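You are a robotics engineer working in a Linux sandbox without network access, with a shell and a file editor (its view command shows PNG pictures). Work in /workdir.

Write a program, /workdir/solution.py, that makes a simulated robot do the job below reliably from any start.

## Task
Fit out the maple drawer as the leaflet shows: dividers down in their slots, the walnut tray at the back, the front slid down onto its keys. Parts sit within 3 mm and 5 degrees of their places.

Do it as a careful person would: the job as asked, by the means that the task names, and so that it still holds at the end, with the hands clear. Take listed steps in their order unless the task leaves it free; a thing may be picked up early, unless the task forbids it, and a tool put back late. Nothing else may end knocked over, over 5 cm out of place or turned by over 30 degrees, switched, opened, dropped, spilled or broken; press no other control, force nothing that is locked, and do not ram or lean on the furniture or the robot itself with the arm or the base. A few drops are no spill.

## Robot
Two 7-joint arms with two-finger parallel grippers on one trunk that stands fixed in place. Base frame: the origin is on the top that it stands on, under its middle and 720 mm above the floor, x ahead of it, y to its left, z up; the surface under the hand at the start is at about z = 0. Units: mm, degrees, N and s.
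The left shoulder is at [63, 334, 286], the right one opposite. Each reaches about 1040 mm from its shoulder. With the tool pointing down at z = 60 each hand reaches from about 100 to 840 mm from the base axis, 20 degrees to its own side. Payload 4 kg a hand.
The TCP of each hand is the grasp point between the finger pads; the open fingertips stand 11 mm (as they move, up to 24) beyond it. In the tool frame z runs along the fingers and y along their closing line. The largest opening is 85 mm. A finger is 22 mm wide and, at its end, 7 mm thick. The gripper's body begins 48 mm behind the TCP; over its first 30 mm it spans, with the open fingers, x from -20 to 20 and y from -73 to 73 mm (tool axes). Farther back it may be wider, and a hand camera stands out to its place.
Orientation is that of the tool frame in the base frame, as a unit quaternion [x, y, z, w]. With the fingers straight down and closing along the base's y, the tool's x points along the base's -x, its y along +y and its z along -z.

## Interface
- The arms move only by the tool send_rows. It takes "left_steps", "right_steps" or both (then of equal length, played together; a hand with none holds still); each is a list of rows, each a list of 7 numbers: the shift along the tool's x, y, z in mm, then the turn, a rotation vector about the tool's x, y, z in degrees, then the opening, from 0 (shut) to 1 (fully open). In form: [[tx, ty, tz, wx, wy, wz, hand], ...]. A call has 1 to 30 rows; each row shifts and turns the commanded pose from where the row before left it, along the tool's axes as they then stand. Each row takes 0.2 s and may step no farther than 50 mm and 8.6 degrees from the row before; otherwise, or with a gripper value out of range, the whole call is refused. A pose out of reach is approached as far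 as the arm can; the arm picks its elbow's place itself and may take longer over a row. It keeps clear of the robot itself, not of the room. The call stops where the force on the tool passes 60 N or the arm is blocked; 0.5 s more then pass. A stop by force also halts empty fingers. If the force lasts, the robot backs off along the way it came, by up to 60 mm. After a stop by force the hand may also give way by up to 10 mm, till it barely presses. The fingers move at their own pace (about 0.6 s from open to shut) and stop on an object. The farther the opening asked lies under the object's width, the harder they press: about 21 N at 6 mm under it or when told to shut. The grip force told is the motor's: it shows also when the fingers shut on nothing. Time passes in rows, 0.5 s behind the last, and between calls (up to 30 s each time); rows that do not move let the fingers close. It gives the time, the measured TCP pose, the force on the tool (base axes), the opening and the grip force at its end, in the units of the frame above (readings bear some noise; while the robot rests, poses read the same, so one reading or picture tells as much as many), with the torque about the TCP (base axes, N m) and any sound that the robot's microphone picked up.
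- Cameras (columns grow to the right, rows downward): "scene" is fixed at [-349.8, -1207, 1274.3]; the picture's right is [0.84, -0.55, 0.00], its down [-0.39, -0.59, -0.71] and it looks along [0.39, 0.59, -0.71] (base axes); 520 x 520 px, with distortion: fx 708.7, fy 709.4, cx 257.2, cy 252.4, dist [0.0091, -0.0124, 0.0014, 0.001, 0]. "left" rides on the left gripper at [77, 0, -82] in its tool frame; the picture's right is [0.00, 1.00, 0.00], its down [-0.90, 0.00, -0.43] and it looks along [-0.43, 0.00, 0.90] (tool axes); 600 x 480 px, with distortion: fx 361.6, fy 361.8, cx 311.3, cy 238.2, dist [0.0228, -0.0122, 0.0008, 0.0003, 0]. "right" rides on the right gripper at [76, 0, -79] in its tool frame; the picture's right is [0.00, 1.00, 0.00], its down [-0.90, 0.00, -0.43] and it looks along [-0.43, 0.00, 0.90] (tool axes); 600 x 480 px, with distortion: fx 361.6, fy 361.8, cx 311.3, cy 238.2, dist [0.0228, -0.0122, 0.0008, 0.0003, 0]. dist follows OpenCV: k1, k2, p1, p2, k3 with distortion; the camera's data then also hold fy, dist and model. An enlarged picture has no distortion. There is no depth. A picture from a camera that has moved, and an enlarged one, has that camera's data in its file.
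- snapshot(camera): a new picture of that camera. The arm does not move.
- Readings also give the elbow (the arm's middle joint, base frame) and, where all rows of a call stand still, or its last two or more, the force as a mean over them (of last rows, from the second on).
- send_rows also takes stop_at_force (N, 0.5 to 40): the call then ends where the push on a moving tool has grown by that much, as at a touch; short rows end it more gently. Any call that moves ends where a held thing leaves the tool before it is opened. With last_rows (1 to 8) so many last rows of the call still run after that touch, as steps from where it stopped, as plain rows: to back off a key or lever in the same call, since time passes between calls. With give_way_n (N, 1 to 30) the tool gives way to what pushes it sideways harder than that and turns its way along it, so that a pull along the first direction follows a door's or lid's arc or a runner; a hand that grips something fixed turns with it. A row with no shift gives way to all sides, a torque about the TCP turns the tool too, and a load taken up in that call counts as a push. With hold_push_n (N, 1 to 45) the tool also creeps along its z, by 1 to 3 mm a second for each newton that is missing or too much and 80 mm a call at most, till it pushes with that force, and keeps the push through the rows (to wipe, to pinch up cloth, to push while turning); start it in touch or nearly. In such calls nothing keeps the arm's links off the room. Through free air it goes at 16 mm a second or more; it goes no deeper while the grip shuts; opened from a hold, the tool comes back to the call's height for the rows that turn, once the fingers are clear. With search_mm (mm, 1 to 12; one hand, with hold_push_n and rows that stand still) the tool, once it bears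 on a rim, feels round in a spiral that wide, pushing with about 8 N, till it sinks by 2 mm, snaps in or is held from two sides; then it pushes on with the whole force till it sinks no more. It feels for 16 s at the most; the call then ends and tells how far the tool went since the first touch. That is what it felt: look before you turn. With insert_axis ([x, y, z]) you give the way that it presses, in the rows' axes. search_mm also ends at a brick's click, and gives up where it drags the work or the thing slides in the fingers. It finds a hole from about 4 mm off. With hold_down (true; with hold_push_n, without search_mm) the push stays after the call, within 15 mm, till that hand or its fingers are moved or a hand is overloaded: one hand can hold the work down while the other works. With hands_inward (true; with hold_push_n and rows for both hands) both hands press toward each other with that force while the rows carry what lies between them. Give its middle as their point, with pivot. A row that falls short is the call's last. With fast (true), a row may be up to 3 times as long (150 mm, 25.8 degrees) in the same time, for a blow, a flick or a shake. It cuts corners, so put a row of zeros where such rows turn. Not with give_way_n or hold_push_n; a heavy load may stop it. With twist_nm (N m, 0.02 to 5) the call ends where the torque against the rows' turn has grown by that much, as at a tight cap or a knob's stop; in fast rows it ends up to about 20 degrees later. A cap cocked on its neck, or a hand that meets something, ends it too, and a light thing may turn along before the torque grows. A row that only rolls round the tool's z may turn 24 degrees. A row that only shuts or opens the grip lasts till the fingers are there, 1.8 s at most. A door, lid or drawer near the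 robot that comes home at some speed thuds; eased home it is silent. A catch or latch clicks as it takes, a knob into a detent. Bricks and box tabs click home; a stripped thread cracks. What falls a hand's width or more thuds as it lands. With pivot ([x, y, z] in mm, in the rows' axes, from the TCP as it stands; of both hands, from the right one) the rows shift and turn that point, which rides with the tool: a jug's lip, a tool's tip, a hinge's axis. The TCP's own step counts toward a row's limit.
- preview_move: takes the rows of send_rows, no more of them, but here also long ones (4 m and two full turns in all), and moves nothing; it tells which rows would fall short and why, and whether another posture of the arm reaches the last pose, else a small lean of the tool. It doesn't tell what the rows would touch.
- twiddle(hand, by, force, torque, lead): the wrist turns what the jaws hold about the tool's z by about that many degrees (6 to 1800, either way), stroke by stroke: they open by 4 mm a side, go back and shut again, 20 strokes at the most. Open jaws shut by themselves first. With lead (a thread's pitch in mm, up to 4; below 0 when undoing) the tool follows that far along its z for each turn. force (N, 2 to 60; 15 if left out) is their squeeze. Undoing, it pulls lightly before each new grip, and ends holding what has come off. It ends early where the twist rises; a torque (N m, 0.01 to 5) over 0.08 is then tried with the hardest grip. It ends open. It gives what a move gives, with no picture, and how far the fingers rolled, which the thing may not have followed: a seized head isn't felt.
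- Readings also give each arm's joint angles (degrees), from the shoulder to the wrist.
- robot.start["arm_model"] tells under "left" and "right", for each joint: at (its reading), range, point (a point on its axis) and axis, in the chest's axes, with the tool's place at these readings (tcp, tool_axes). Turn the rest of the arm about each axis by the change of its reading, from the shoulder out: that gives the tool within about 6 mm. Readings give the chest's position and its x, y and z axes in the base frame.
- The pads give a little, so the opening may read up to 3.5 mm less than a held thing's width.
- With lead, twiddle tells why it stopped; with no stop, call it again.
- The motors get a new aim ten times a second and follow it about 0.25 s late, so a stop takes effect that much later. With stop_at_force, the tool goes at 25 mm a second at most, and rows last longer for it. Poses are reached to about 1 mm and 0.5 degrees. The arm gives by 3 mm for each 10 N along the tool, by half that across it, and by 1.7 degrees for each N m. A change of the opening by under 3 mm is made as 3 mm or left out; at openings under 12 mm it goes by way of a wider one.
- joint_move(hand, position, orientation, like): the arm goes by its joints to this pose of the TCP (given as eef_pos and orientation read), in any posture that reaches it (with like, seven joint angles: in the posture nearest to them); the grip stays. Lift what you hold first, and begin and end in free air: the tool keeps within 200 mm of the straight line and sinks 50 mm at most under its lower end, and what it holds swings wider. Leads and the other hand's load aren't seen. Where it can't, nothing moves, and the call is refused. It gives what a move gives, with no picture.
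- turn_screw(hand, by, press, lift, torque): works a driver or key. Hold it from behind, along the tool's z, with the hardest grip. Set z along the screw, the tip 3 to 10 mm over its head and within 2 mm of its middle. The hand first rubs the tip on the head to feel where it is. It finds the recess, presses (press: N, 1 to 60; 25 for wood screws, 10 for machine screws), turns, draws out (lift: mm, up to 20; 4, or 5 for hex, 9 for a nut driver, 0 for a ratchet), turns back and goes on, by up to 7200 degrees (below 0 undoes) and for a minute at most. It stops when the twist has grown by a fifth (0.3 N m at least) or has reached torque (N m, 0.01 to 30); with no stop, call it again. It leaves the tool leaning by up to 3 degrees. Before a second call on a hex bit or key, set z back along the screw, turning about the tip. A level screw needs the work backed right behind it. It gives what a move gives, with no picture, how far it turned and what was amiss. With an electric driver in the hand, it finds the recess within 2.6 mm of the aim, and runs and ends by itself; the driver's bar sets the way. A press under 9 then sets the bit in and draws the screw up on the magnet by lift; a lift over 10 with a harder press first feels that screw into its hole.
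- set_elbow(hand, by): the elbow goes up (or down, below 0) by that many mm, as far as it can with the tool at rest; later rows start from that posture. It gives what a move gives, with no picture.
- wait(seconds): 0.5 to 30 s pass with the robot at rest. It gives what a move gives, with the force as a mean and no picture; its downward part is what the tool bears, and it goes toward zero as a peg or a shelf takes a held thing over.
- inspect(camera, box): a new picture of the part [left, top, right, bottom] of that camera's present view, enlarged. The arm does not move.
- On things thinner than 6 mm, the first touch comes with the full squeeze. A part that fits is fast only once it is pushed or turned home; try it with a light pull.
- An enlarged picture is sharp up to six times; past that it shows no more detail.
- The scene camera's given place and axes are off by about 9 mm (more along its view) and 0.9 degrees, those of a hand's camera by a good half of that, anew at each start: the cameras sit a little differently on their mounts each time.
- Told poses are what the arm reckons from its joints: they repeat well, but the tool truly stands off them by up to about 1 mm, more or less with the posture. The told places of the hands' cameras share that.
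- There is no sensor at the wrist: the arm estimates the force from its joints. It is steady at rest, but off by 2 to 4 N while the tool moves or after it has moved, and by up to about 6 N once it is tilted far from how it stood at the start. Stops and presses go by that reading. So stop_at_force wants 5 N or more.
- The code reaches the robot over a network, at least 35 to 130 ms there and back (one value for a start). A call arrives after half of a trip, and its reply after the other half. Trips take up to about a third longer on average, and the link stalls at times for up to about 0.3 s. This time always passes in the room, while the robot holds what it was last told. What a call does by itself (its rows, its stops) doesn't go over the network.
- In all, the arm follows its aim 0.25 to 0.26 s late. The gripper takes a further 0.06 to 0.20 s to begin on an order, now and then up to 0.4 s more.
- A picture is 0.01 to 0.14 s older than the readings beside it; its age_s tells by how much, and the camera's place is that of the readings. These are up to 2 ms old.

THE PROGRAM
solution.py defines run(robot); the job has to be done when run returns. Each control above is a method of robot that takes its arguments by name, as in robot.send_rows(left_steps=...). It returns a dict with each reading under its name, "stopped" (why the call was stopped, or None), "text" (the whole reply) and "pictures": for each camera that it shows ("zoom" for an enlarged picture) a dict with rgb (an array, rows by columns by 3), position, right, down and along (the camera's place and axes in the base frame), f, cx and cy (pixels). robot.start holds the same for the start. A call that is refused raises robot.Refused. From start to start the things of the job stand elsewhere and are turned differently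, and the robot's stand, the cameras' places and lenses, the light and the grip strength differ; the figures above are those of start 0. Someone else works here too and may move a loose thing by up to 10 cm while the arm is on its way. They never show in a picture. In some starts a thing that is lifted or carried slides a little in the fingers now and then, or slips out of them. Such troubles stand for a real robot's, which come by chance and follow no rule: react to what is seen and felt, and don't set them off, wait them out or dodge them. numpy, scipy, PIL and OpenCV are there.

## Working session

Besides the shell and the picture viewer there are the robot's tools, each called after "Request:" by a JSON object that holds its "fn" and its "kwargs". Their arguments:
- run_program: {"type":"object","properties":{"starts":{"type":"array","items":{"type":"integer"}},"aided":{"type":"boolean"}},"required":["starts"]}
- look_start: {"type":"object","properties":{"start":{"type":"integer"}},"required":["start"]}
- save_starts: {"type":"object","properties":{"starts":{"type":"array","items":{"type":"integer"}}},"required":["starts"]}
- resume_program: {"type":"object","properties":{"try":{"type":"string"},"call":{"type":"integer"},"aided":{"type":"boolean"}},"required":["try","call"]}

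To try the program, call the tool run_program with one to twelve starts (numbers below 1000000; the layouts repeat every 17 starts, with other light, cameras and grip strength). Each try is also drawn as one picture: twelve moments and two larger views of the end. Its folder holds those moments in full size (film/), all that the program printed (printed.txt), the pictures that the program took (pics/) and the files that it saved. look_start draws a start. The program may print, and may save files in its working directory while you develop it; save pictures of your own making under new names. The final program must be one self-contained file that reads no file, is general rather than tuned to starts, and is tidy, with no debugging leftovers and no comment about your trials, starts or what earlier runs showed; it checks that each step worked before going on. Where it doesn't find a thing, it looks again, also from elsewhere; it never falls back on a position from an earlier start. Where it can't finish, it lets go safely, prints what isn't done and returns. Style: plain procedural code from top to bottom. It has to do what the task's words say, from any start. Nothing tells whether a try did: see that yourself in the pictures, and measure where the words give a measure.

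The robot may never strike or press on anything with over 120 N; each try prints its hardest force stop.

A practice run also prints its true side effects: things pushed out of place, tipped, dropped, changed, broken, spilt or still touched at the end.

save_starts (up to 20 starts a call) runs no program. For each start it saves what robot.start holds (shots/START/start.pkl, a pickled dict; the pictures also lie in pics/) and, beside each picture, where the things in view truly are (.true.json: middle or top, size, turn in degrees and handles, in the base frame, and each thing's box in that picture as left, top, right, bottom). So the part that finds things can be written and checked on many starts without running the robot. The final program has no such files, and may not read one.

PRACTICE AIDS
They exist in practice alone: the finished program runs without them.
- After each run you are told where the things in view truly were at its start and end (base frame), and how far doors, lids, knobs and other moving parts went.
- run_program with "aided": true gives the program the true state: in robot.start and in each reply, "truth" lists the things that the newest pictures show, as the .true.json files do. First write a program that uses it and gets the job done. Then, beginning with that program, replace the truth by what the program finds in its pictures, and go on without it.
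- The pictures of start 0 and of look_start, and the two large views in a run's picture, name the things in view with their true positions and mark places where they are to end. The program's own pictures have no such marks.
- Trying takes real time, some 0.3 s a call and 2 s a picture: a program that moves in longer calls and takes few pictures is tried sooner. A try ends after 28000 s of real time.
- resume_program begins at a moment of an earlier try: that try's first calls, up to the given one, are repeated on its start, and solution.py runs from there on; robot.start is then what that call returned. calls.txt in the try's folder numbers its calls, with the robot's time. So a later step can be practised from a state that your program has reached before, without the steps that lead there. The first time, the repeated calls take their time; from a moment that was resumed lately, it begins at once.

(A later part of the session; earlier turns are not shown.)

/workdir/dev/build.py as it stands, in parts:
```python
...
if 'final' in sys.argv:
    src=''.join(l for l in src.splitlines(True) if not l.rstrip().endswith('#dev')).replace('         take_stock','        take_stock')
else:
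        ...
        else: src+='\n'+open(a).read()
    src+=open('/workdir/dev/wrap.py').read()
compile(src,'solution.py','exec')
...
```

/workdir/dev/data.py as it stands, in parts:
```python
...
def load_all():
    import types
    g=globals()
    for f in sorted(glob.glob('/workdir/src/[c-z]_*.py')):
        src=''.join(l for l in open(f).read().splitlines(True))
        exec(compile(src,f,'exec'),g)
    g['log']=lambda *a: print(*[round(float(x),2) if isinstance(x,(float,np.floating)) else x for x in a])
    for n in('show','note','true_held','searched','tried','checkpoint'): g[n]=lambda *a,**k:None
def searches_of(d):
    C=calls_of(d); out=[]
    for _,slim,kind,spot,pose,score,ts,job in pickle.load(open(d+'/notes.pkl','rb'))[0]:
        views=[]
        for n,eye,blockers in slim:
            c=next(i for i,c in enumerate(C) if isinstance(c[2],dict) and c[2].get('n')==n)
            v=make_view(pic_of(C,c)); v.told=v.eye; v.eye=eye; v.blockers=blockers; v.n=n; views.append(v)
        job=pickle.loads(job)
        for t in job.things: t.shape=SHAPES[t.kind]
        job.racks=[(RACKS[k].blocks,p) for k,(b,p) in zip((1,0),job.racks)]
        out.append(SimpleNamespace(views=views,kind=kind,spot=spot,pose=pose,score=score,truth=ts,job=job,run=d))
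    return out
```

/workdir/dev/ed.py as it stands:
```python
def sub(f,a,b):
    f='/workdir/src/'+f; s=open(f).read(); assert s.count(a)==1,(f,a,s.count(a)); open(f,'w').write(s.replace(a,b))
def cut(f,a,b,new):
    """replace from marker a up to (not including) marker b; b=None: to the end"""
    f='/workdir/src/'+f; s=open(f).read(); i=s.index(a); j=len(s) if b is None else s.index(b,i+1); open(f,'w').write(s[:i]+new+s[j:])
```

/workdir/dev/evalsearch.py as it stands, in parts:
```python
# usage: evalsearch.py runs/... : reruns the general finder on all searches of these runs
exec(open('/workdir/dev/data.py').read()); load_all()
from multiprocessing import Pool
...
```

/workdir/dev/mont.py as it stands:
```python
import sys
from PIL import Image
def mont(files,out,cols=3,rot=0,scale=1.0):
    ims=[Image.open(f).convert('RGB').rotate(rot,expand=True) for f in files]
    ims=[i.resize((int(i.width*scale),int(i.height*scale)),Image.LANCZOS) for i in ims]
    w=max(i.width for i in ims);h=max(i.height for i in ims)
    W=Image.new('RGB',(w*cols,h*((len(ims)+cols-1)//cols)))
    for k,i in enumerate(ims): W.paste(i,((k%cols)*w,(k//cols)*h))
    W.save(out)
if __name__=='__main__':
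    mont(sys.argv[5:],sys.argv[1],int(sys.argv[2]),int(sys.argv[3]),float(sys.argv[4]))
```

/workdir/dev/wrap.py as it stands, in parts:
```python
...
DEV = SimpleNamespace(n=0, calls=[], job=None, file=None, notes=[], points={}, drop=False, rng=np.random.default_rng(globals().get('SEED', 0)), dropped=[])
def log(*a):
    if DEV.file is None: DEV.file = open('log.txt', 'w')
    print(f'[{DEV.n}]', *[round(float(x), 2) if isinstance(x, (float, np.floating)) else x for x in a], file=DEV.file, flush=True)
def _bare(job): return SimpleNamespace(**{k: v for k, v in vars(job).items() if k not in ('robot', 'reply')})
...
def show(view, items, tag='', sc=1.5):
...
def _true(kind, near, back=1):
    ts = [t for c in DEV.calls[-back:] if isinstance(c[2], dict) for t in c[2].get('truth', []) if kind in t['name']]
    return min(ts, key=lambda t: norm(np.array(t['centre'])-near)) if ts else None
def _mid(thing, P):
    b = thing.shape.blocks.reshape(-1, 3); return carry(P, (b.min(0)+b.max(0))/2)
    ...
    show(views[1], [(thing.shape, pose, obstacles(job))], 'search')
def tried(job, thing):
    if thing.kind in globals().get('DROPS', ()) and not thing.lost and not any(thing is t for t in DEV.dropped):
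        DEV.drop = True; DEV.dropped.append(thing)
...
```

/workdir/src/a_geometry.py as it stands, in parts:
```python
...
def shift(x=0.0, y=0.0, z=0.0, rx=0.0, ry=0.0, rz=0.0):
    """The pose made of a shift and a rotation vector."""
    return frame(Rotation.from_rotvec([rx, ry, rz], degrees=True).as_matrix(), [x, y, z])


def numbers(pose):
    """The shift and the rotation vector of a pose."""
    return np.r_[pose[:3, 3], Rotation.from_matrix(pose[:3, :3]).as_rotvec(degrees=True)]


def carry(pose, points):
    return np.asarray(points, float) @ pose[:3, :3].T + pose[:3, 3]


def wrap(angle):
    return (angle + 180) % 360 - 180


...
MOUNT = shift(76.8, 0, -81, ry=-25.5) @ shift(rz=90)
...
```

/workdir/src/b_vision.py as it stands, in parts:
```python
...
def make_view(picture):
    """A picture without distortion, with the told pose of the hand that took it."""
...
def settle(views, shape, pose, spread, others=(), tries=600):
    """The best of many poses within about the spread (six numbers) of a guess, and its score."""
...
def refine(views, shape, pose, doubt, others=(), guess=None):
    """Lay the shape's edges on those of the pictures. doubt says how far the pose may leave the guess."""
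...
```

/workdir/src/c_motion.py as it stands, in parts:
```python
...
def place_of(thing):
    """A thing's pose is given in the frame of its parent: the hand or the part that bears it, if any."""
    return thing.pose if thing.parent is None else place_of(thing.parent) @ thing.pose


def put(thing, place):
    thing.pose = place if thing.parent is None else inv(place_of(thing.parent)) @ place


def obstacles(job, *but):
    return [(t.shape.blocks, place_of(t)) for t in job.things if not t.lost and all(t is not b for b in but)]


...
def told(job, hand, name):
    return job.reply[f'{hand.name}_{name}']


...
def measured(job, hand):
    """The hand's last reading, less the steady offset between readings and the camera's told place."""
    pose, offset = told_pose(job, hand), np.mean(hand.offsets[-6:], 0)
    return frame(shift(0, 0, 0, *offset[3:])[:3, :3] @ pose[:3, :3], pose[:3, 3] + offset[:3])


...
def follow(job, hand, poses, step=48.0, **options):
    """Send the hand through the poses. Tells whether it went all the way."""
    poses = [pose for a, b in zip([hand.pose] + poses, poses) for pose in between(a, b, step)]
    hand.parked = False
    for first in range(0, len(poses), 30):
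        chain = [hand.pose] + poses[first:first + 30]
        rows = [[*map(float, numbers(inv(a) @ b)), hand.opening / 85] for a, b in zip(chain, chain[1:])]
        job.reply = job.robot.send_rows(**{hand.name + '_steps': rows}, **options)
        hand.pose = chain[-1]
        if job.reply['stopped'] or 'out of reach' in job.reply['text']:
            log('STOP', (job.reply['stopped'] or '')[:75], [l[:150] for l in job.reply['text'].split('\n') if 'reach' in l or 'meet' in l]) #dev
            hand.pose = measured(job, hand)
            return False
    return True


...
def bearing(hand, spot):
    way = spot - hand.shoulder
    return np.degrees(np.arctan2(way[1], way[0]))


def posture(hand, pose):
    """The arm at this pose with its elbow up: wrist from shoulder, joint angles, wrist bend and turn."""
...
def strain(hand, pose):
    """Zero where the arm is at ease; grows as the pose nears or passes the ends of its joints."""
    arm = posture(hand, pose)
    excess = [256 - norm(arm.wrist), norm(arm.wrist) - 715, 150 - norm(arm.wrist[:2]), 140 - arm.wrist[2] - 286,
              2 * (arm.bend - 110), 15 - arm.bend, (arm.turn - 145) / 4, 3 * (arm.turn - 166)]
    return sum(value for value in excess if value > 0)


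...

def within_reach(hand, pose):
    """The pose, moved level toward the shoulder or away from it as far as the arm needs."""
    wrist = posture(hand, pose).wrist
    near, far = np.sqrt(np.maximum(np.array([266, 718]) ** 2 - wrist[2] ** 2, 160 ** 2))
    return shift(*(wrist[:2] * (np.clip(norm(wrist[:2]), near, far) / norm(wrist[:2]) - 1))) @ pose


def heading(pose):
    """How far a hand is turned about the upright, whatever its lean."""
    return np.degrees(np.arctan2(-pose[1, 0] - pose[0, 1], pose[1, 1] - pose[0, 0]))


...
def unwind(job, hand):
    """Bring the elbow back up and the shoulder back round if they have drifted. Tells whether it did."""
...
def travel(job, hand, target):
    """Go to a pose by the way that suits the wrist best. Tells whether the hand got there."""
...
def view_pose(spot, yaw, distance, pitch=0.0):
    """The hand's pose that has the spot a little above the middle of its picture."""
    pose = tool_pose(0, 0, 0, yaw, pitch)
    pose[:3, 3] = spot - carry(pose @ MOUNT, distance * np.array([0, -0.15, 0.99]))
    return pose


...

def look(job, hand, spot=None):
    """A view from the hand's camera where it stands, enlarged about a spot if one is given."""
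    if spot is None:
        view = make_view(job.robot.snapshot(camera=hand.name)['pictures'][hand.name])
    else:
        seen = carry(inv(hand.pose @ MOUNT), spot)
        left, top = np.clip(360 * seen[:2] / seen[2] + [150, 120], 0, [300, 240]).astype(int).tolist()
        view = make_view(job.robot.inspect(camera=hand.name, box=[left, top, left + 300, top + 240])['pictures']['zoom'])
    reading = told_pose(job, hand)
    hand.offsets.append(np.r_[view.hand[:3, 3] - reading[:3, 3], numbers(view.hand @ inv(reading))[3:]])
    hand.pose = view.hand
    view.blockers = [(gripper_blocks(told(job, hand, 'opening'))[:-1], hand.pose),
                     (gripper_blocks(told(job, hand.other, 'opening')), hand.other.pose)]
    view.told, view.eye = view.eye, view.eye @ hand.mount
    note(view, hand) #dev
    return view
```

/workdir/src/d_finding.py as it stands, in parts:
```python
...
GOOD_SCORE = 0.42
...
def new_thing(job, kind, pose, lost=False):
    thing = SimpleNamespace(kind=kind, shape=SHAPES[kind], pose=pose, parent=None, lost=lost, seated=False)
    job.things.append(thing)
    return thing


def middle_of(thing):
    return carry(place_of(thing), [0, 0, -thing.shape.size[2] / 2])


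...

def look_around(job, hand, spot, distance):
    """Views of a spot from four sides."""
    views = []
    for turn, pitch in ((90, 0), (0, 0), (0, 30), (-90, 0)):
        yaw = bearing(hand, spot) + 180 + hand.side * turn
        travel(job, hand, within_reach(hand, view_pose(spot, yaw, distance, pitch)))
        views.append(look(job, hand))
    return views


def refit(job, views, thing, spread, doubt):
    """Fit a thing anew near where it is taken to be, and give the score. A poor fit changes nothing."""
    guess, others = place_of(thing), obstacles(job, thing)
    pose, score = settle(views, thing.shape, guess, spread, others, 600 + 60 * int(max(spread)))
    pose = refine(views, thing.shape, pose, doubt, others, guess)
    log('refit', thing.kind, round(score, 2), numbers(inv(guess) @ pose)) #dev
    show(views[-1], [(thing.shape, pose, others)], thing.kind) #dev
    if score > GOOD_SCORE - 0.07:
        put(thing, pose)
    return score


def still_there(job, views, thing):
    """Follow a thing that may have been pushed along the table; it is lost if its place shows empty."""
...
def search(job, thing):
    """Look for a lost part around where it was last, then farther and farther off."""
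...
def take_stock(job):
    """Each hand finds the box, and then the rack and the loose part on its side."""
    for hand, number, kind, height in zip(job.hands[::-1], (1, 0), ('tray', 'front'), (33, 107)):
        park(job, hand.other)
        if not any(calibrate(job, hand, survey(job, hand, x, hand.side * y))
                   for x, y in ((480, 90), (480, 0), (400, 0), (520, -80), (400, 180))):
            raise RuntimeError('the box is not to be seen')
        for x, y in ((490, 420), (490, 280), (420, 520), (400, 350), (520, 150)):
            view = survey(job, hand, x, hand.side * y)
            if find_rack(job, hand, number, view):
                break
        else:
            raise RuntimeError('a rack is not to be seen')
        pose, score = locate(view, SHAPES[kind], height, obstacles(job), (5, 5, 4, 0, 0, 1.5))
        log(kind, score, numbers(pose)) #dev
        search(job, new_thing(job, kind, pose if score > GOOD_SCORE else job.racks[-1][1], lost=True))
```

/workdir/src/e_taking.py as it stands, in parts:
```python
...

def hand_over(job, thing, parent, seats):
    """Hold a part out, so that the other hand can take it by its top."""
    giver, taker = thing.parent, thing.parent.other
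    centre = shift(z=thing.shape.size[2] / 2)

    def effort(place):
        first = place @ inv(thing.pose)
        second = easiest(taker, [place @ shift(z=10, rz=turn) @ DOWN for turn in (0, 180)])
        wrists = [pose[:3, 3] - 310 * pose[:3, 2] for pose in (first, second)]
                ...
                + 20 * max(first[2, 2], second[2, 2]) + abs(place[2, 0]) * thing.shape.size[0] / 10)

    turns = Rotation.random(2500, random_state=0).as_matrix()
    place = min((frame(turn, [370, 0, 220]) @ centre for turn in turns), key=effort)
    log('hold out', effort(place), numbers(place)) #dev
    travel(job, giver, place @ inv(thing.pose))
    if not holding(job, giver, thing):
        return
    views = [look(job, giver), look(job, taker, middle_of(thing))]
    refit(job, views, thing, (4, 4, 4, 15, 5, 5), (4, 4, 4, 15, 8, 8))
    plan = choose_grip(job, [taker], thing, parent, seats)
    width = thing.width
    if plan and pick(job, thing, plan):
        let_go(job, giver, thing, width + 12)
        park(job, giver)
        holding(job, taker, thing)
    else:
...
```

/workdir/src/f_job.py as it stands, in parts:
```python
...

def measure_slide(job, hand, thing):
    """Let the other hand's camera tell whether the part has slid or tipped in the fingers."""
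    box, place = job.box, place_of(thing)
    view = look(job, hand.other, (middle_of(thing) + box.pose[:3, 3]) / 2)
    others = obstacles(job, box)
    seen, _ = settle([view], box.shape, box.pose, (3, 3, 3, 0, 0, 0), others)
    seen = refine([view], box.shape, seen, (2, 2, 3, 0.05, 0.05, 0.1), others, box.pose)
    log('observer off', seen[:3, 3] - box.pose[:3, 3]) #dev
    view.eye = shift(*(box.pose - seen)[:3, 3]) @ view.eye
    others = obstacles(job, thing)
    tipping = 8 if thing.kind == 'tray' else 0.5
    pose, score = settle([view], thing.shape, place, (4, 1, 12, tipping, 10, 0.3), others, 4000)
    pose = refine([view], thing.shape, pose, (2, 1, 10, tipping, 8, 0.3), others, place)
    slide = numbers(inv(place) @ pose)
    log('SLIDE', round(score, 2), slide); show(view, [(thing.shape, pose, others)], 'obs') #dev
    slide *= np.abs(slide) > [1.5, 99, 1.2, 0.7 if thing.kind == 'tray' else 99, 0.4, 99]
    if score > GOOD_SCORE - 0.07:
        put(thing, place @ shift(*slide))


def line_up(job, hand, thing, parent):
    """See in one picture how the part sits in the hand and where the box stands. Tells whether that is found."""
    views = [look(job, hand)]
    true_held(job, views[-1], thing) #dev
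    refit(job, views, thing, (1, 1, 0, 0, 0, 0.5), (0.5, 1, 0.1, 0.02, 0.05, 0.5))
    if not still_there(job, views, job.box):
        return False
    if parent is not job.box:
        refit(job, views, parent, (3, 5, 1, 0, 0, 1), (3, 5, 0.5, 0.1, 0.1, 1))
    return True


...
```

```bash
cd /workdir; f(){ awk -v a=$2 -v b=$3 '{n=substr($1,2)+0} n>=a&&n<=b' runs/$1/log.txt | grep -vE "travel|STOP|unwind" | tr -s ' ' | cut -c1-130; echo; }; f 016_start0 168 222; f 016_start0 292 345; f 016_start1 110 146
```

```text
[170] refit side 0.75 [ 0.1 0.38 0.05 0.11 0. -0.06]
[173] closed 6.1 20.1 [ 0.71 1.52 -0.17 -0.12 -0.36 -0.08] [0.1, 0.1, -0.1]
[176] TRUE [ 1.1 -0.7 -0.5] tilt 1
[176] refit side 0.62 [-0.89 -0.19 0.01 0. -0. 0.07]
[176] refit box 0.7 [ 0.19 -0.05 -0.23 0.11 0.13 0.03]
[177] observer off [-0.84 -3.09 1.14]
[177] SLIDE 0.47 [ 1.07 -0.04 -1.2 -0.22 0.2 -0.09]
[180] TRUE [ 1.1 -0.4 -0. ] tilt 0
[180] refit side 0.63 [-0.3 -0.02 0.01 0. -0. 0.05]
[180] refit box 0.71 [-0.3 -0.13 0.01 0.04 -0.03 0.02]
[184] LOWERED 1.2 [ 0.3 0.16 7.82 0.05 0.2 -0.12] [1.1, -2.0, 0.4]
[185] LOWERED 1.7 [-0.06 0.78 6.91 -0.16 -0.16 0.11] [0.8, -1.1, 1.0]
[186] LOWERED 2.2 [-0.05 0.69 6.71 -0.04 -0.15 0.12] [-0.4, 0.1, 0.7]
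[192] refit box 0.69 [-4.15 -0.65 -0.16 0.16 -0.04 -0.32]
[192] refit side 0.37 [ -3.15 0.28 10.2 0.08 -11.99 -0.08]
[200] refit box 0.63 [-0.31 0.04 0.3 -0.12 -0.03 0. ]
[200] SEARCH side 0.61 [ 478.74 -138.87 56.73 -0.89 -11.59 -8.46]
[200] LIES [483.0, -140.0, 38.0] -8.0 tilt 12 found [ 483. -139. 37.] tilt 12 OK
[200] grip side right fit -17/-17 w 6.0 [ -0. 0. 20. 16. -0. 179.] room 4.5 turn 35
[202] refit side 0.74 [-0.34 0.13 0.15 0.22 0. -0.34]
[205] closed 6.1 20.0 [ 1.21 -0.05 -0.57 -0.1 0.28 -0.03] [-0.2, -0.4, 0.5]
[208] TRUE [ 0.5 -1. 0.7] tilt 1
[208] refit side 0.56 [-0.07 -0.05 0. 0. 0. -0.15]
[208] refit box 0.69 [ 0.35 0.07 0.15 0.01 0.03 -0.03]
[209] observer off [-1.21 -3.21 0.8 ]
[209] SLIDE 0.48 [ 0.12 -0.11 0.48 -0.17 -1.07 -0.03]
[212] TRUE [ 0.8 -0.8 -2.8] tilt 0
[212] refit side 0.55 [-0.41 -0.01 -0. 0. 0. 0.02]
[212] refit box 0.66 [ 0.32 -0.21 -0.26 -0.01 -0.05 0.03]
[216] LOWERED 1.2 [ 1.23 0.07 4.22 -0.07 0.24 -0.09] [-0.9, -0.2, 1.4]
[217] LOWERED 1.7 [ 0.74 0.19 3.97 0.22 -0.2 0.11] [-0.9, -1.0, 9.2]
[218] LOWERED 2.2 [ 0.84 0.19 3.87 0.11 -0.2 0.24] [-1.0, -1.7, 10.1]

[293] refit slat 0.63 [ 0.48 0.07 0.08 -0. -0. -0.14]
[296] closed 6.1 19.7 [-0.56 -0.26 0.19 0.08 0. -0.14] [-1.0, 0.4, -0.4]
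[299] TRUE [-0.3 0.4 0.7] tilt 0
[299] refit slat 0.53 [ 0.28 0.05 0. -0. -0. -0.08]
[299] refit tray 0.63 [ 0. 0.05 0.2 -0.06 0.01 -0.04]
[300] observer off [-1.42 -2.1 1.39]
[300] SLIDE 0.47 [ 0.71 -0.25 -10.89 -0.11 14.62 0.05]
[303] TRUESLIP [ 0.9 0.2 11.8] tilt 15
[303] refit slat 0.47 [ 0.21 -0.12 0.01 -0. 0. -0.06]
[303] refit tray 0.66 [-0.03 -0.1 -0.04 0.05 0.06 0.07]
[305] LOWERED 1.2 [-0.19 1.68 4.9 0.35 -0.45 -0.67] [0.7, -1.0, 0.6]
[306] LOWERED 1.7 [-0.4 0.3 1.57 -0.01 -0.06 0.02] [-0.2, 0.0, 8.3]
[312] refit box 0.75 [-0.07 -0.34 0.1 0.02 0.06 0.01]
[312] refit tray 0.64 [-0.72 -2.21 -0.4 -0.04 -0.09 0.43]
[312] refit slat 0.25 [-1.04 -0.64 1.87 -0.19 1.8 -0.48]
[320] refit box 0.65 [ 0.2 -0.04 -0.15 -0.04 0.04 0. ]
[320] SEARCH slat 0.58 [ 380.06 -220.36 93.48 -13.11 15.21 80.84]
[320] LIES [379.0, -225.0, 81.0] -98.0 tilt 18 found [ 379. -225. 80.] tilt 18 OK
[320] grip slat right fit -15/-15 w 6.0 [ -0. 0. 20. 0. -15. 0.] room 4.5 turn 124
[323] refit slat 0.66 [ 0.21 0.12 0.1 -0.01 0. -0.03]
[326] closed 6.1 20.0 [ 0.65 -0.1 -0.42 -0.07 -0.19 -0.11] [0.0, -0.1, 0.0]
[330] TRUE [0.1 0.4 0. ] tilt 0
[330] refit slat 0.58 [-0.45 0.01 -0.02 0. -0. -0.06]
[330] refit tray 0.67 [-0.47 0.06 0.52 0.03 -0.02 -0.12]
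[331] observer off [-1.34 -2.61 1.38]
[331] SLIDE 0.49 [ 0.92 -0.27 -12.48 -0.09 14.19 0.07]
[334] TRUESLIP [ 0.9 0.6 13. ] tilt 15
[334] refit slat 0.31 [-0.54 -0.14 -0.02 -0. -0. -0.1 ]
[334] refit tray 0.68 [0.12 0.04 0.04 0.02 0.06 0.07]
[336] LOWERED 1.2 [-2.11 0.43 1.49 0.11 -0.2 -0.05] [-0.1, -1.5, 8.9]
[342] refit box 0.76 [-0.03 -0.07 0.31 -0.03 -0.01 0.04]
[342] refit tray 0.66 [-0.05 -0.88 -0.35 -0.01 0.03 -0.05]
[342] refit slat 0.32 [ 0. -1.32 -3.41 0.03 0.23 0.76]

[112] closed 6.0 39.2 [ 0.03 -0.25 0. 0.09 0.07 0.14] [-1.4, 1.5, 1.4]
[115] TRUE [ 0.3 -0.9 -0. ] tilt 0
[115] refit cross 0.56 [ 0.14 0.13 -0. 0. -0. -0.1 ]
[115] refit box 0.62 [-0.16 -0.06 0.2 -0.01 0.16 -0.2 ]
[116] observer off [ 1.11 -0.12 -1.68]
[116] SLIDE 0.57 [ 2.46 -0.58 -0.4 -0.85 -0.01 0.18]
[119] TRUESLIP [-3.2 -0.8 -0.2] tilt 0
[119] refit cross 0.57 [-0.03 0.02 -0.01 -0. -0. 0.02]
[121] LOWERED 1.2 [ 1.28 -0.16 58.46 -0.3 0.2 -0.17] [-1.9, 0.9, 0.6]
[122] LOWERED 1.7 [ 0.26 -0.2 57.24 0.03 0.52 -0.17] [-1.6, 1.9, -0.3]
[123] LOWERED 2.2 [-0.14 -0.58 56.55 0.1 0.27 -0.17] [-1.0, 2.7, 2.5]
[126] TRUESLIP [-3.2 -0.9 -0.1] tilt 7
[126] refit cross 0.44 [-0.08 -0.08 0.02 0. 0. 0.23]
[126] refit box 0.58 [ 1.84 0.67 -0.14 0.01 0.08 -0.14]
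[127] observer off [ 1.02 -0.08 -1.45]
[127] SLIDE 0.58 [ 2.58 -0.93 -0.85 -0.73 7.18 -0. ]
[130] TRUE [-2.5 -0.6 -1. ] tilt 0
[130] refit cross 0.58 [-0.03 0.11 -0.03 -0.01 -0.01 -0.23]
[130] refit box 0.58 [ 0.11 0.24 -0.01 -0.03 0.04 0.03]
[132] LOWERED 1.2 [ 0.58 -0.12 58.18 0.08 0.11 0.02] [-2.1, 0.5, 0.1]
[134] LOWERED 1.7 [ 0.44 -0.57 33.32 0. -0.29 -0.15] [-1.7, 2.1, 1.9]
[135] LOWERED 2.2 [-0.89 -0.13 32.86 0.02 0.36 -0.23] [-1.0, 0.6, 0.0]
[138] TRUESLIP [-2.9 -0.4 -2.3] tilt 11
[138] refit cross 0.32 [ 0.07 -0.55 0.01 0. 0. 0.09]
[138] refit box 0.63 [ 2.74 -0.27 -0.18 0.03 0.07 -0.13]
[139] observer off [ 1.06 0.28 -1.39]
[139] SLIDE 0.58 [ 2.52 -0.61 -3.2 -0.21 11.81 0.19]
[142] TRUE [-1.9 -1.3 0.3] tilt 0
[142] refit cross 0.55 [-0.02 -0.08 -0.02 0. -0.01 0.01]
[142] refit box 0.65 [-0.03 0.17 -0.38 -0.02 0.05 0.09]
[146] LOWERED 1.2 [ 0.1 -0.77 0.57 -0.71 -0.09 -0. ] [-2.3, 0.2, 1.6]
```

```bash
cd /workdir; ls runs/016_start0/*obs.jpg | tr '\n' ' '; python3 dev/mont.py /tmp/m.jpg 3 0 0.75 $(ls runs/016_start0/fit17*obs.jpg runs/016_start0/fit30*obs.jpg runs/016_start0/fit33*obs.jpg runs/016_start1/fit11*obs.jpg runs/016_start2/fit23*obs.jpg runs/016_start2/fit32*obs.jpg| head -6)
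```

```text
runs/016_start0/fit065obs.jpg runs/016_start0/fit086obs.jpg runs/016_start0/fit107obs.jpg runs/016_start0/fit129obs.jpg runs/016_start0/fit154obs.jpg runs/016_start0/fit177obs.jpg runs/016_start0/fit209obs.jpg runs/016_start0/fit235obs.jpg runs/016_start0/fit260obs.jpg runs/016_start0/fit280obs.jpg runs/016_start0/fit300obs.jpg runs/016_start0/fit331obs.jpg runs/016_start0/fit416obs.jpg runs/016_start0/fit426obs.jpg runs/016_start0/fit436obs.jpg runs/016_start0/fit446obs.jpg runs/016_start0/fit456obs.jpg 
```

View /tmp/m.jpg

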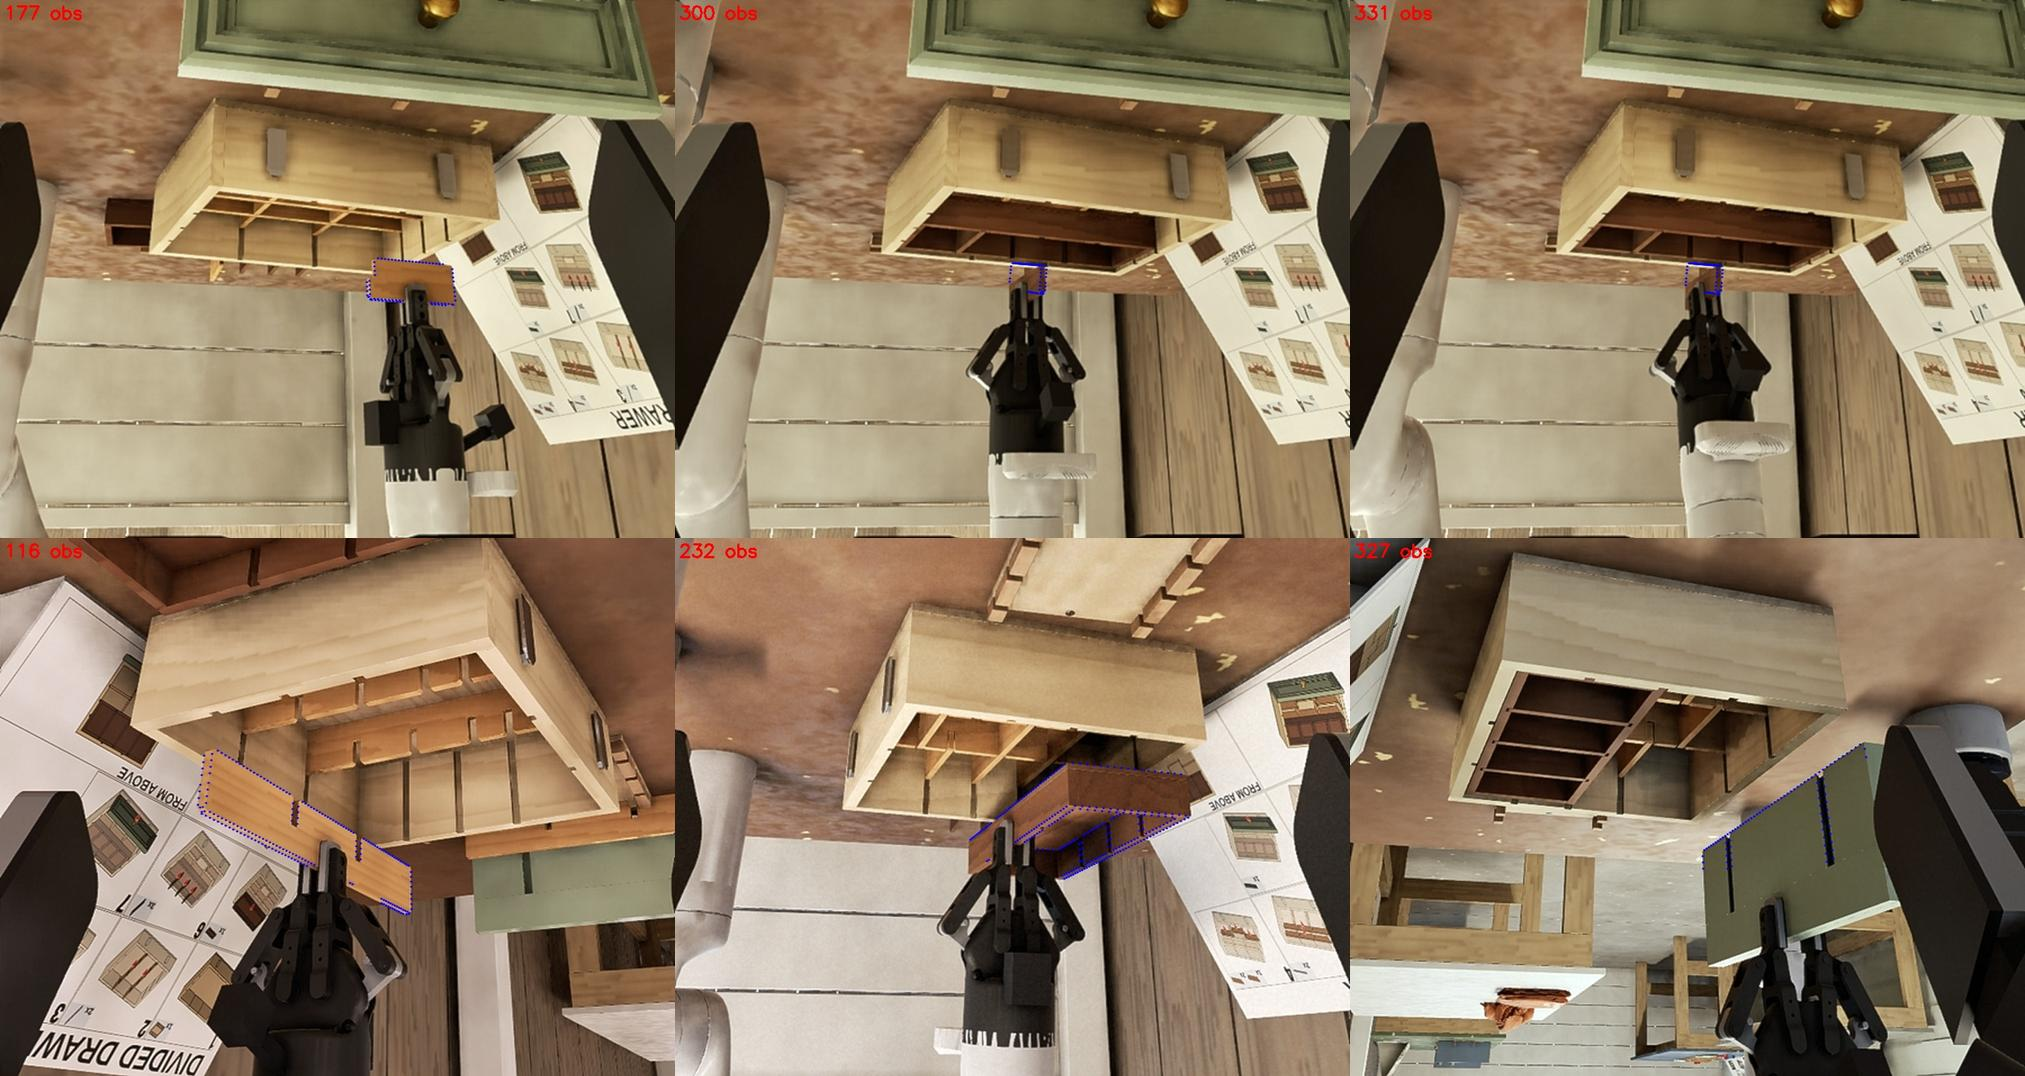

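```bash
cd /workdir; f(){ awk -v a=$2 -v b=$3 '{n=substr($1,2)+0} n>=a&&n<=b' runs/$1/log.txt | grep -vE "unwind" | tr -s ' ' | cut -c1-150; echo; }; f 016_start2 326 350;  grep -h -B3 "would meet" runs/016_start{0,1,2}/log.txt | grep -E "STOP" | cut -c1-200 | head -3; grep -h -A1 "would meet" runs/016_start{0,1,2}/log.txt | grep travel| head -3; f 016_start3 0 5; grep -E "SEARCH|LIES|front" runs/016_start6/log.txt | head -7; cat runs/016_start1/calls.txt | sed -n 57,59p | cut -c1-200
```

```text
[326] TRUE [-1. -0.8 -0.4] tilt 0
[326] refit front 0.35 [-0.15 -0.13 0.02 0. -0.01 0.02]
[327] observer off [ 1.81 -0.63 -0.31]
[327] SLIDE 0.7 [-0.64 0.31 0.03 0.12 -0.23 -0.01]
[330] TRUE [-0.5 -0.1 -0.7] tilt 0
[330] refit front 0.34 [-0.05 -0.18 -0. 0. -0. 0. ]
[332] LOWERED 1.2 [ 0.32 0.38 14.73 0.25 0.06 -0.34] [0.6, 0.9, -5.0]
[337] STOP stopped in row 12 (left hand): the force on the tool changed by as much as []
[337] pushed [ 0.74 0.3 -2.34 0.24 -0.01 0.34] [0.4, 0.7, 4.0]
[342] refit box 0.72 [ 0.6 1.61 0.67 -0.23 0.05 -0.19]
[342] refit front 0.54 [-0.54 -1.61 1.94 0.29 0.09 0.05]
[342] grip front left fit -14/-14 w 22 [ -0. -3. 14. -0. -0. 180.] room 4.5 turn 28
[343] travel left [209. -34. 228.] 85 True [64.5, 16.5, -4.1, 102.8, 1.2, 61.0, 26.4]
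[344] refit front 0.36 [ 0.35 -0.02 -0.33 0.03 -0. 0.04]
[347] closed 22.4 20.8 [-0.28 -0.01 -0.49 0.31 -0.03 0.15] [-0.7, -0.9, 2.2]
[349] travel left [205. -33. 226.] 85 True [63.6, 16.2, -6.0, 103.5, 2.0, 60.2, 25.0]
[350] TRUE [-0.8 -0.7 -0.8] tilt 0
[350] refit front 0.33 [ 0.23 -0.04 0.01 0. -0.01 -0.02]

[28] STOP  ["right hand out of reach, approached as far as the arm can: row 10 (row 10: the arm would meet the robot's body; short by 43.0 mm and 1.0 degrees)"]
[57] STOP  ["left hand out of reach, approached as far as the arm can: row 10 (row 10: the arm would meet the robot's body; short by 43.0 mm and 1.0 degrees)"]
[367] STOP  ["left hand out of reach, approached as far as the arm can: row 23 (row 23: the arm would meet the robot's body; short by 8.0 mm and 3.0 degrees)"]
[28] travel right [  55. -329.  253.] 167 False [-24.2, -43.5, -0.4, 139.9, -4.1, 64.8, 11.9]
[57] travel left [ 55. 332. 253.] 161 False [48.6, -44.5, 4.7, 140.5, 12.9, 67.1, -29.3]
[367] travel left [200. 570. 290.] -77 False [56.8, -67.9, 28.2, 131.9, 30.0, 88.4, 175.2]
[2] travel left [200. 570. 290.] -75 True [-47.6, 19.6, 39.0, 98.9, -21.1, 97.2, -13.1]
[3] STOP ['right hand out of reach, approached as far as the arm can: row 24 (row 24: joint 1, 6 at its end (1 is at the shoulder); short by 6.0 mm an
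[3] travel right [480. -90. 490.] 180 False [175.5, -35.4, 99.9, 48.6, 40.2, 117.6, -27.0]
[5] travel right [480. -90. 490.] 180 True [30.0, 29.1, 0.7, 33.3, -0.2, 117.6, -29.3]

[30] SEARCH tray 0.58 [ 331.34 -323.58   31.79    0.21   -0.13 -172.13]
[30] LIES [331.0, -324.0, 17.0] 8.0 tilt 0 found [ 331. -324.   15.] tilt 0 OK
[48] front 0.68 [348.52 386.7  103.43   0.     0.     6.3 ]
[58] SEARCH front 0.61 [348.38 386.64   1.05  -9.8  179.54  -0.23]
[58] LIES [349.0, 375.0, 53.0] 6.0 tilt 0 found [350. 375.  54.] tilt 180 OK
[297] ===== front
[297] grip front left UNFIT 17/23 w 22 [-40.  -3.  75. 180.   0.   0.] room 4.5 turn 6
57 150.1 s send_rows
58 150.2 s snapshot
59 155.0 s send_rows
```

```bash
cd /workdir; python3 - <<'E'
exec(open('dev/ed.py').read())
cut('c_motion.py','def within_reach(','def heading(','''def within_reach(hand, pose):
    """The pose, moved level toward the shoulder or away from it as far as the arm needs."""
    wrist, out = posture(hand, pose).wrist, (pose[:3, 3] - hand.shoulder)[:2]
    out = out / norm(out)
    ahead = wrist[:2] @ out
    near, far = np.sqrt(np.maximum(np.array([266, 718]) ** 2 - wrist @ wrist + ahead ** 2, 160 ** 2))
    return shift(*(out * (np.clip(ahead, near, far) - ahead))) @ pose


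''')
cut('c_motion.py','def look(','    reading = told_pose','''def look(job, hand, spot=None, span=0):
    """A view from the hand's camera where it stands; if a spot is given, of so many mm about it."""
    if spot is None:
        view = make_view(job.robot.snapshot(camera=hand.name)['pictures'][hand.name])
    else:
        seen = carry(inv(hand.pose @ MOUNT), spot)
        size = np.array([1, 0.8]) * np.clip(360 * span / seen[2], 110, 600)
        corner = np.clip(360 * seen[:2] / seen[2] + [300, 240] - size / 2, 0, [600, 480] - size)
        box = np.r_[corner, corner + size].astype(int).tolist()
        view = make_view(job.robot.inspect(camera=hand.name, box=box)['pictures']['zoom'])
''')
cut('d_finding.py','def look_around(','def refit(','''def look_around(job, hand, spot, distance):
    """Views of a spot from four sides."""
    views = []
    for turn, pitches in ((90, (0, -15)), (0, (0, -10)), (0, (30, 20, -25)), (-90, (0, -15))):
        poses = [view_pose(spot, bearing(hand, spot) + 180 + hand.side * turn, distance, pitch) for pitch in pitches]
        travel(job, hand, within_reach(hand, min(poses, key=lambda pose: strain(hand, pose))))
        views.append(look(job, hand))
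    return views


''')
sub('d_finding.py','''        search(job, new_thing(job, kind, pose if score > GOOD_SCORE else job.racks[-1][1], lost=True))''',
'''        thing = new_thing(job, kind, pose if score > GOOD_SCORE else job.racks[-1][1], lost=score <= GOOD_SCORE)
        if thing.lost or not still_there(job, look_around(job, hand, middle_of(thing), 330), thing):
            search(job, thing)''')
sub('f_job.py','''        hand.pose = measured(job, hand)
    job = resumed''','''        hand.pose = measured(job, hand)
        if 'STATE' not in globals(): #dev
         unwind(job, hand)
    job = resumed''')
sub('e_taking.py','''def hand_over(''','''def watch(job, hand, thing):
    """Let the other hand's camera tell how a part sits between the fingers, for it may have slid."""
    other, place, spot = hand.other, place_of(thing), middle_of(thing)

    def drawback(pose):
        sight = spot - (pose @ MOUNT)[:3, 3]
        return (strain(other, pose) + posture(other, pose).turn / 20 - 60 * abs(sight @ place[:3, 1]) / norm(sight)
                + max(0, 200 - other.side * (pose[1, 3] - spot[1])) + max(0, abs(pose[0, 3] - 350) - 190))

    travel(job, other, min((view_pose(spot, yaw, distance, pitch) for yaw in range(0, 360, 10)
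                            for distance in (480, 560) for pitch in (-30, -42)), key=drawback))
    view = look(job, other, spot, thing.shape.size[0] + 70)
    watched(job, view, hand, thing) #dev
    others = obstacles(job, thing)
    tipping = 8 if thing.kind == 'tray' else 0.5
    pose, score = settle([view], thing.shape, place, (4, 1, 12, tipping, 10, 0.3), others, 4000)
    pose = refine([view], thing.shape, pose, (2, 1, 10, tipping, 8, 0.3), others, place)
    slide = numbers(inv(place) @ pose)
    log('SLIDE', round(score, 2), slide); show(view, [(thing.shape, pose, others)], 'obs') #dev
    slide *= np.abs(slide) > [3.5, 99, 2.5, 0.7 if thing.kind == 'tray' else 99, 0.6, 99]
    if score > GOOD_SCORE - 0.07:
        put(thing, place @ shift(*slide))


def hand_over(''')
sub('e_taking.py','look(job, taker, middle_of(thing))]','look(job, taker, middle_of(thing), 450)]')
cut('f_job.py','def measure_slide','def line_up','')
sub('f_job.py','measure_slide(job, hand, thing)','watch(job, hand, thing)')
s=open('dev/build.py').read().replace(".replace('         take_stock','        take_stock')",".replace('         take_stock','        take_stock').replace('         unwind(job, hand)\\n    try','        unwind(job, hand)\\n    try')"); open('dev/build.py','w').write(s)
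s=open('dev/wrap.py').read().replace("def tried(","""def watched(job, view, hand, thing):
    P = place_of(thing); t = _true(thing.kind, _mid(thing, P))
    DEV.notes.append(('watch', [(view.n, view.eye, view.blockers)], thing.kind, hand.name, P, told(job, hand, 'opening'), [t] if t else [], pickle.dumps(_bare(job))))
def tried("""); open('dev/wrap.py','w').write(s)
s=open('dev/data.py').read().replace("def searches_of(d):","def searches_of(d,what='search'):").replace("for _,slim,kind","for tag,slim,kind").replace("        views=[]\n        for n,eye","        if tag!=what: continue\n        views=[]\n        for n,eye").replace("'searched',","'searched','watched',"); open('dev/data.py','w').write(s)
E
python3 dev/build.py
```

```text
1409 lines
```

Request:
{"fn": "run_program", "kwargs": {"starts": [0,7,8,9], "aided": true}}

```text
start 0: the program ran to its end; ended at 873 s after 365 calls; force stops 0; side effects: none; picture: runs/017_start0/film.png
truly, at the start (base frame, mm): maple drawer box middle [384.0, -163.0, 43.0], turned 172.0 degrees; long divider middle [355.0, 50.0, 26.0], turned 0.0 degrees; long divider middle [355.0, 140.0, 26.0], turned 0.0 degrees; cross divider middle [355.0, 95.0, 26.0], turned 0.0 degrees; cross divider middle [355.0, 185.0, 26.0], turned 0.0 degrees; side divider middle [240.0, -515.0, 26.0], turned -90.0 degrees; side divider middle [326.0, -515.0, 26.0], turned -90.0 degrees; middle divider middle [283.0, -515.0, 26.0], turned -90.0 degrees; walnut top tray middle [303.0, -389.0, 17.0], turned 4.0 degrees; walnut slat middle [369.0, -515.0, 20.0], turned -90.0 degrees; walnut slat middle [412.0, -515.0, 20.0], turned -90.0 degrees; walnut slat middle [455.0, -515.0, 20.0], turned -90.0 degrees; sage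 drawer front middle [355.0, 264.0, 59.0], turned -180.0 degrees; drawer leaflet middle [674.0, -150.0, 133.0], turned -90.0 degrees
truly, at the end (base frame, mm): maple drawer box middle [384.0, -163.0, 43.0], turned 172.0 degrees; long divider middle [429.0, -173.0, 28.0], turned -98.0 degrees; long divider middle [338.0, -160.0, 28.0], turned -98.0 degrees; cross divider middle [382.0, -178.0, 28.0], turned 172.0 degrees; side divider middle [481.0, -140.0, 28.0], turned -8.0 degrees; side divider middle [298.0, -114.0, 28.0], turned 172.0 degrees; middle divider middle [394.0, -97.0, 28.0], turned 172.0 degrees; walnut top tray middle [375.0, -225.0, 65.0], turned 171.0 degrees; walnut slat middle [309.0, -215.0, 67.0], turned -99.0 degrees; walnut slat middle [374.0, -225.0, 67.0], turned -99.0 degrees; walnut slat middle [439.0, -235.0, 67.0], turned -99.0 degrees; sage drawer front middle [406.0, -22.0, 53.0], turned 172.0 degrees

start 7: the program ran to its end; ended at 1323 s after 555 calls; force stops 0; side effects: none; picture: runs/017_start7/film.png
truly, at the start (base frame, mm): maple drawer box middle [371.0, -31.0, 43.0], turned -165.0 degrees; long divider middle [355.0, 150.0, 26.0], turned 0.0 degrees; long divider middle [355.0, 240.0, 26.0], turned 0.0 degrees; cross divider middle [355.0, 195.0, 26.0], turned 0.0 degrees; cross divider middle [355.0, 285.0, 26.0], turned 0.0 degrees; side divider middle [240.0, -415.0, 26.0], turned -90.0 degrees; side divider middle [326.0, -415.0, 26.0], turned -90.0 degrees; middle divider middle [283.0, -415.0, 26.0], turned -90.0 degrees; walnut top tray middle [276.0, -288.0, 17.0], turned -4.0 degrees; walnut slat middle [369.0, -415.0, 20.0], turned -90.0 degrees; walnut slat middle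 [412.0, -415.0, 20.0], turned -90.0 degrees; walnut slat middle [455.0, -415.0, 20.0], turned -90.0 degrees; sage drawer front middle [355.0, 364.0, 59.0], turned -180.0 degrees; drawer leaflet middle [674.0, -50.0, 133.0], turned -90.0 degrees
truly, at the end (base frame, mm): maple drawer box middle [374.0, -37.0, 43.0], turned -165.0 degrees; long divider middle [419.0, -28.0, 28.0], turned -75.0 degrees; long divider middle [330.0, -51.0, 28.0], turned -75.0 degrees; cross divider middle [378.0, -51.0, 28.0], turned -165.0 degrees; side divider middle [454.0, 23.0, 28.0], turned 14.0 degrees; side divider middle [275.0, -25.0, 28.0], turned -165.0 degrees; middle divider middle [357.0, 28.0, 28.0], turned 15.0 degrees; walnut top tray middle [391.0, -98.0, 65.0], turned -165.0 degrees; walnut slat middle [327.0, -115.0, 67.0], turned 105.0 degrees; walnut slat middle [391.0, -98.0, 67.0], turned -75.0 degrees; walnut slat middle [455.0, -82.0, 67.0], turned -76.0 degrees; sage drawer front middle [338.0, 101.0, 53.0], turned -165.0 degrees

start 8: the program ran to its end; ended at 1266 s after 554 calls; force stops 0; side effects: none; picture: runs/017_start8/film.png
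truly, at the start (base frame, mm): maple drawer box middle [366.0, -30.0, 43.0], turned -86.0 degrees; long divider middle [355.0, 150.0, 26.0], turned 0.0 degrees; long divider middle [355.0, 240.0, 26.0], turned 0.0 degrees; cross divider middle [355.0, 195.0, 26.0], turned 0.0 degrees; cross divider middle [355.0, 285.0, 26.0], turned 0.0 degrees; side divider middle [240.0, -415.0, 26.0], turned -90.0 degrees; side divider middle [326.0, -415.0, 26.0], turned -90.0 degrees; middle divider middle [283.0, -415.0, 26.0], turned -90.0 degrees; walnut top tray middle [409.0, -285.0, 17.0], turned -3.0 degrees; walnut slat middle [369.0, -415.0, 20.0], turned -90.0 degrees; walnut slat middle [412.0, -415.0, 20.0], turned -90.0 degrees; walnut slat middle [455.0, -415.0, 20.0], turned -90.0 degrees; sage drawer front middle [355.0, 363.0, 59.0], turned 180.0 degrees; drawer leaflet middle [657.0, 41.0, 133.0], turned -84.0 degrees
truly, at the end (base frame, mm): maple drawer box middle [368.0, -42.0, 43.0], turned -86.0 degrees; long divider middle [367.0, 4.0, 28.0], turned 4.0 degrees; long divider middle [374.0, -88.0, 28.0], turned 4.0 degrees; cross divider middle [383.0, -42.0, 28.0], turned -86.0 degrees; side divider middle [324.0, 47.0, 28.0], turned 94.0 degrees; side divider middle [337.0, -138.0, 28.0], turned -86.0 degrees; middle divider middle [301.0, -47.0, 28.0], turned 94.0 degrees; walnut top tray middle [428.0, -39.0, 65.0], turned -86.0 degrees; walnut slat middle [433.0, -105.0, 67.0], turned 4.0 degrees; walnut slat middle [428.0, -39.0, 67.0], turned -176.0 degrees; walnut slat middle [423.0, 27.0, 67.0], turned 4.0 degrees; sage drawer front middle [226.0, -52.0, 53.0], turned -86.0 degrees

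start 9: the program ran to its end; ended at 866 s after 369 calls; force stops 0; side effects: none; picture: runs/017_start9/film.png
truly, at the start (base frame, mm): maple drawer box middle [328.0, 47.0, 43.0], turned 0.0 degrees; long divider middle [355.0, 200.0, 26.0], turned 0.0 degrees; long divider middle [355.0, 290.0, 26.0], turned 0.0 degrees; cross divider middle [355.0, 245.0, 26.0], turned 0.0 degrees; cross divider middle [355.0, 335.0, 26.0], turned 0.0 degrees; side divider middle [240.0, -365.0, 26.0], turned -90.0 degrees; side divider middle [326.0, -365.0, 26.0], turned -90.0 degrees; middle divider middle [283.0, -365.0, 26.0], turned -90.0 degrees; walnut top tray middle [300.0, -193.0, 17.0], turned -7.0 degrees; walnut slat middle [369.0, -365.0, 20.0], turned -90.0 degrees; walnut slat middle [412.0, -365.0, 20.0], turned -90.0 degrees; walnut slat middle [455.0, -365.0, 20.0], turned -90.0 degrees; sage drawer front middle [355.0, 413.0, 59.0], turned 180.0 degrees; drawer leaflet middle [657.0, 121.0, 133.0], turned -89.0 degrees
truly, at the end (base frame, mm): maple drawer box middle [327.0, 25.0, 43.0], turned 0.0 degrees; long divider middle [281.0, 28.0, 28.0], turned 90.0 degrees; long divider middle [373.0, 28.0, 28.0], turned 90.0 degrees; cross divider middle [326.0, 40.0, 28.0], turned 0.0 degrees; side divider middle [419.0, -12.0, 28.0], turned 0.0 degrees; side divider middle [234.0, -13.0, 28.0], turned -180.0 degrees; middle divider middle [327.0, -42.0, 28.0], turned 0.0 degrees; walnut top tray middle [328.0, 86.0, 65.0], turned 0.0 degrees; walnut slat middle [262.0, 86.0, 67.0], turned -90.0 degrees; walnut slat middle [328.0, 86.0, 67.0], turned -90.0 degrees; walnut slat middle [394.0, 86.0, 67.0], turned -90.0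 degrees; sage drawer front middle [327.0, -118.0, 53.0], turned 0.0 degrees
```

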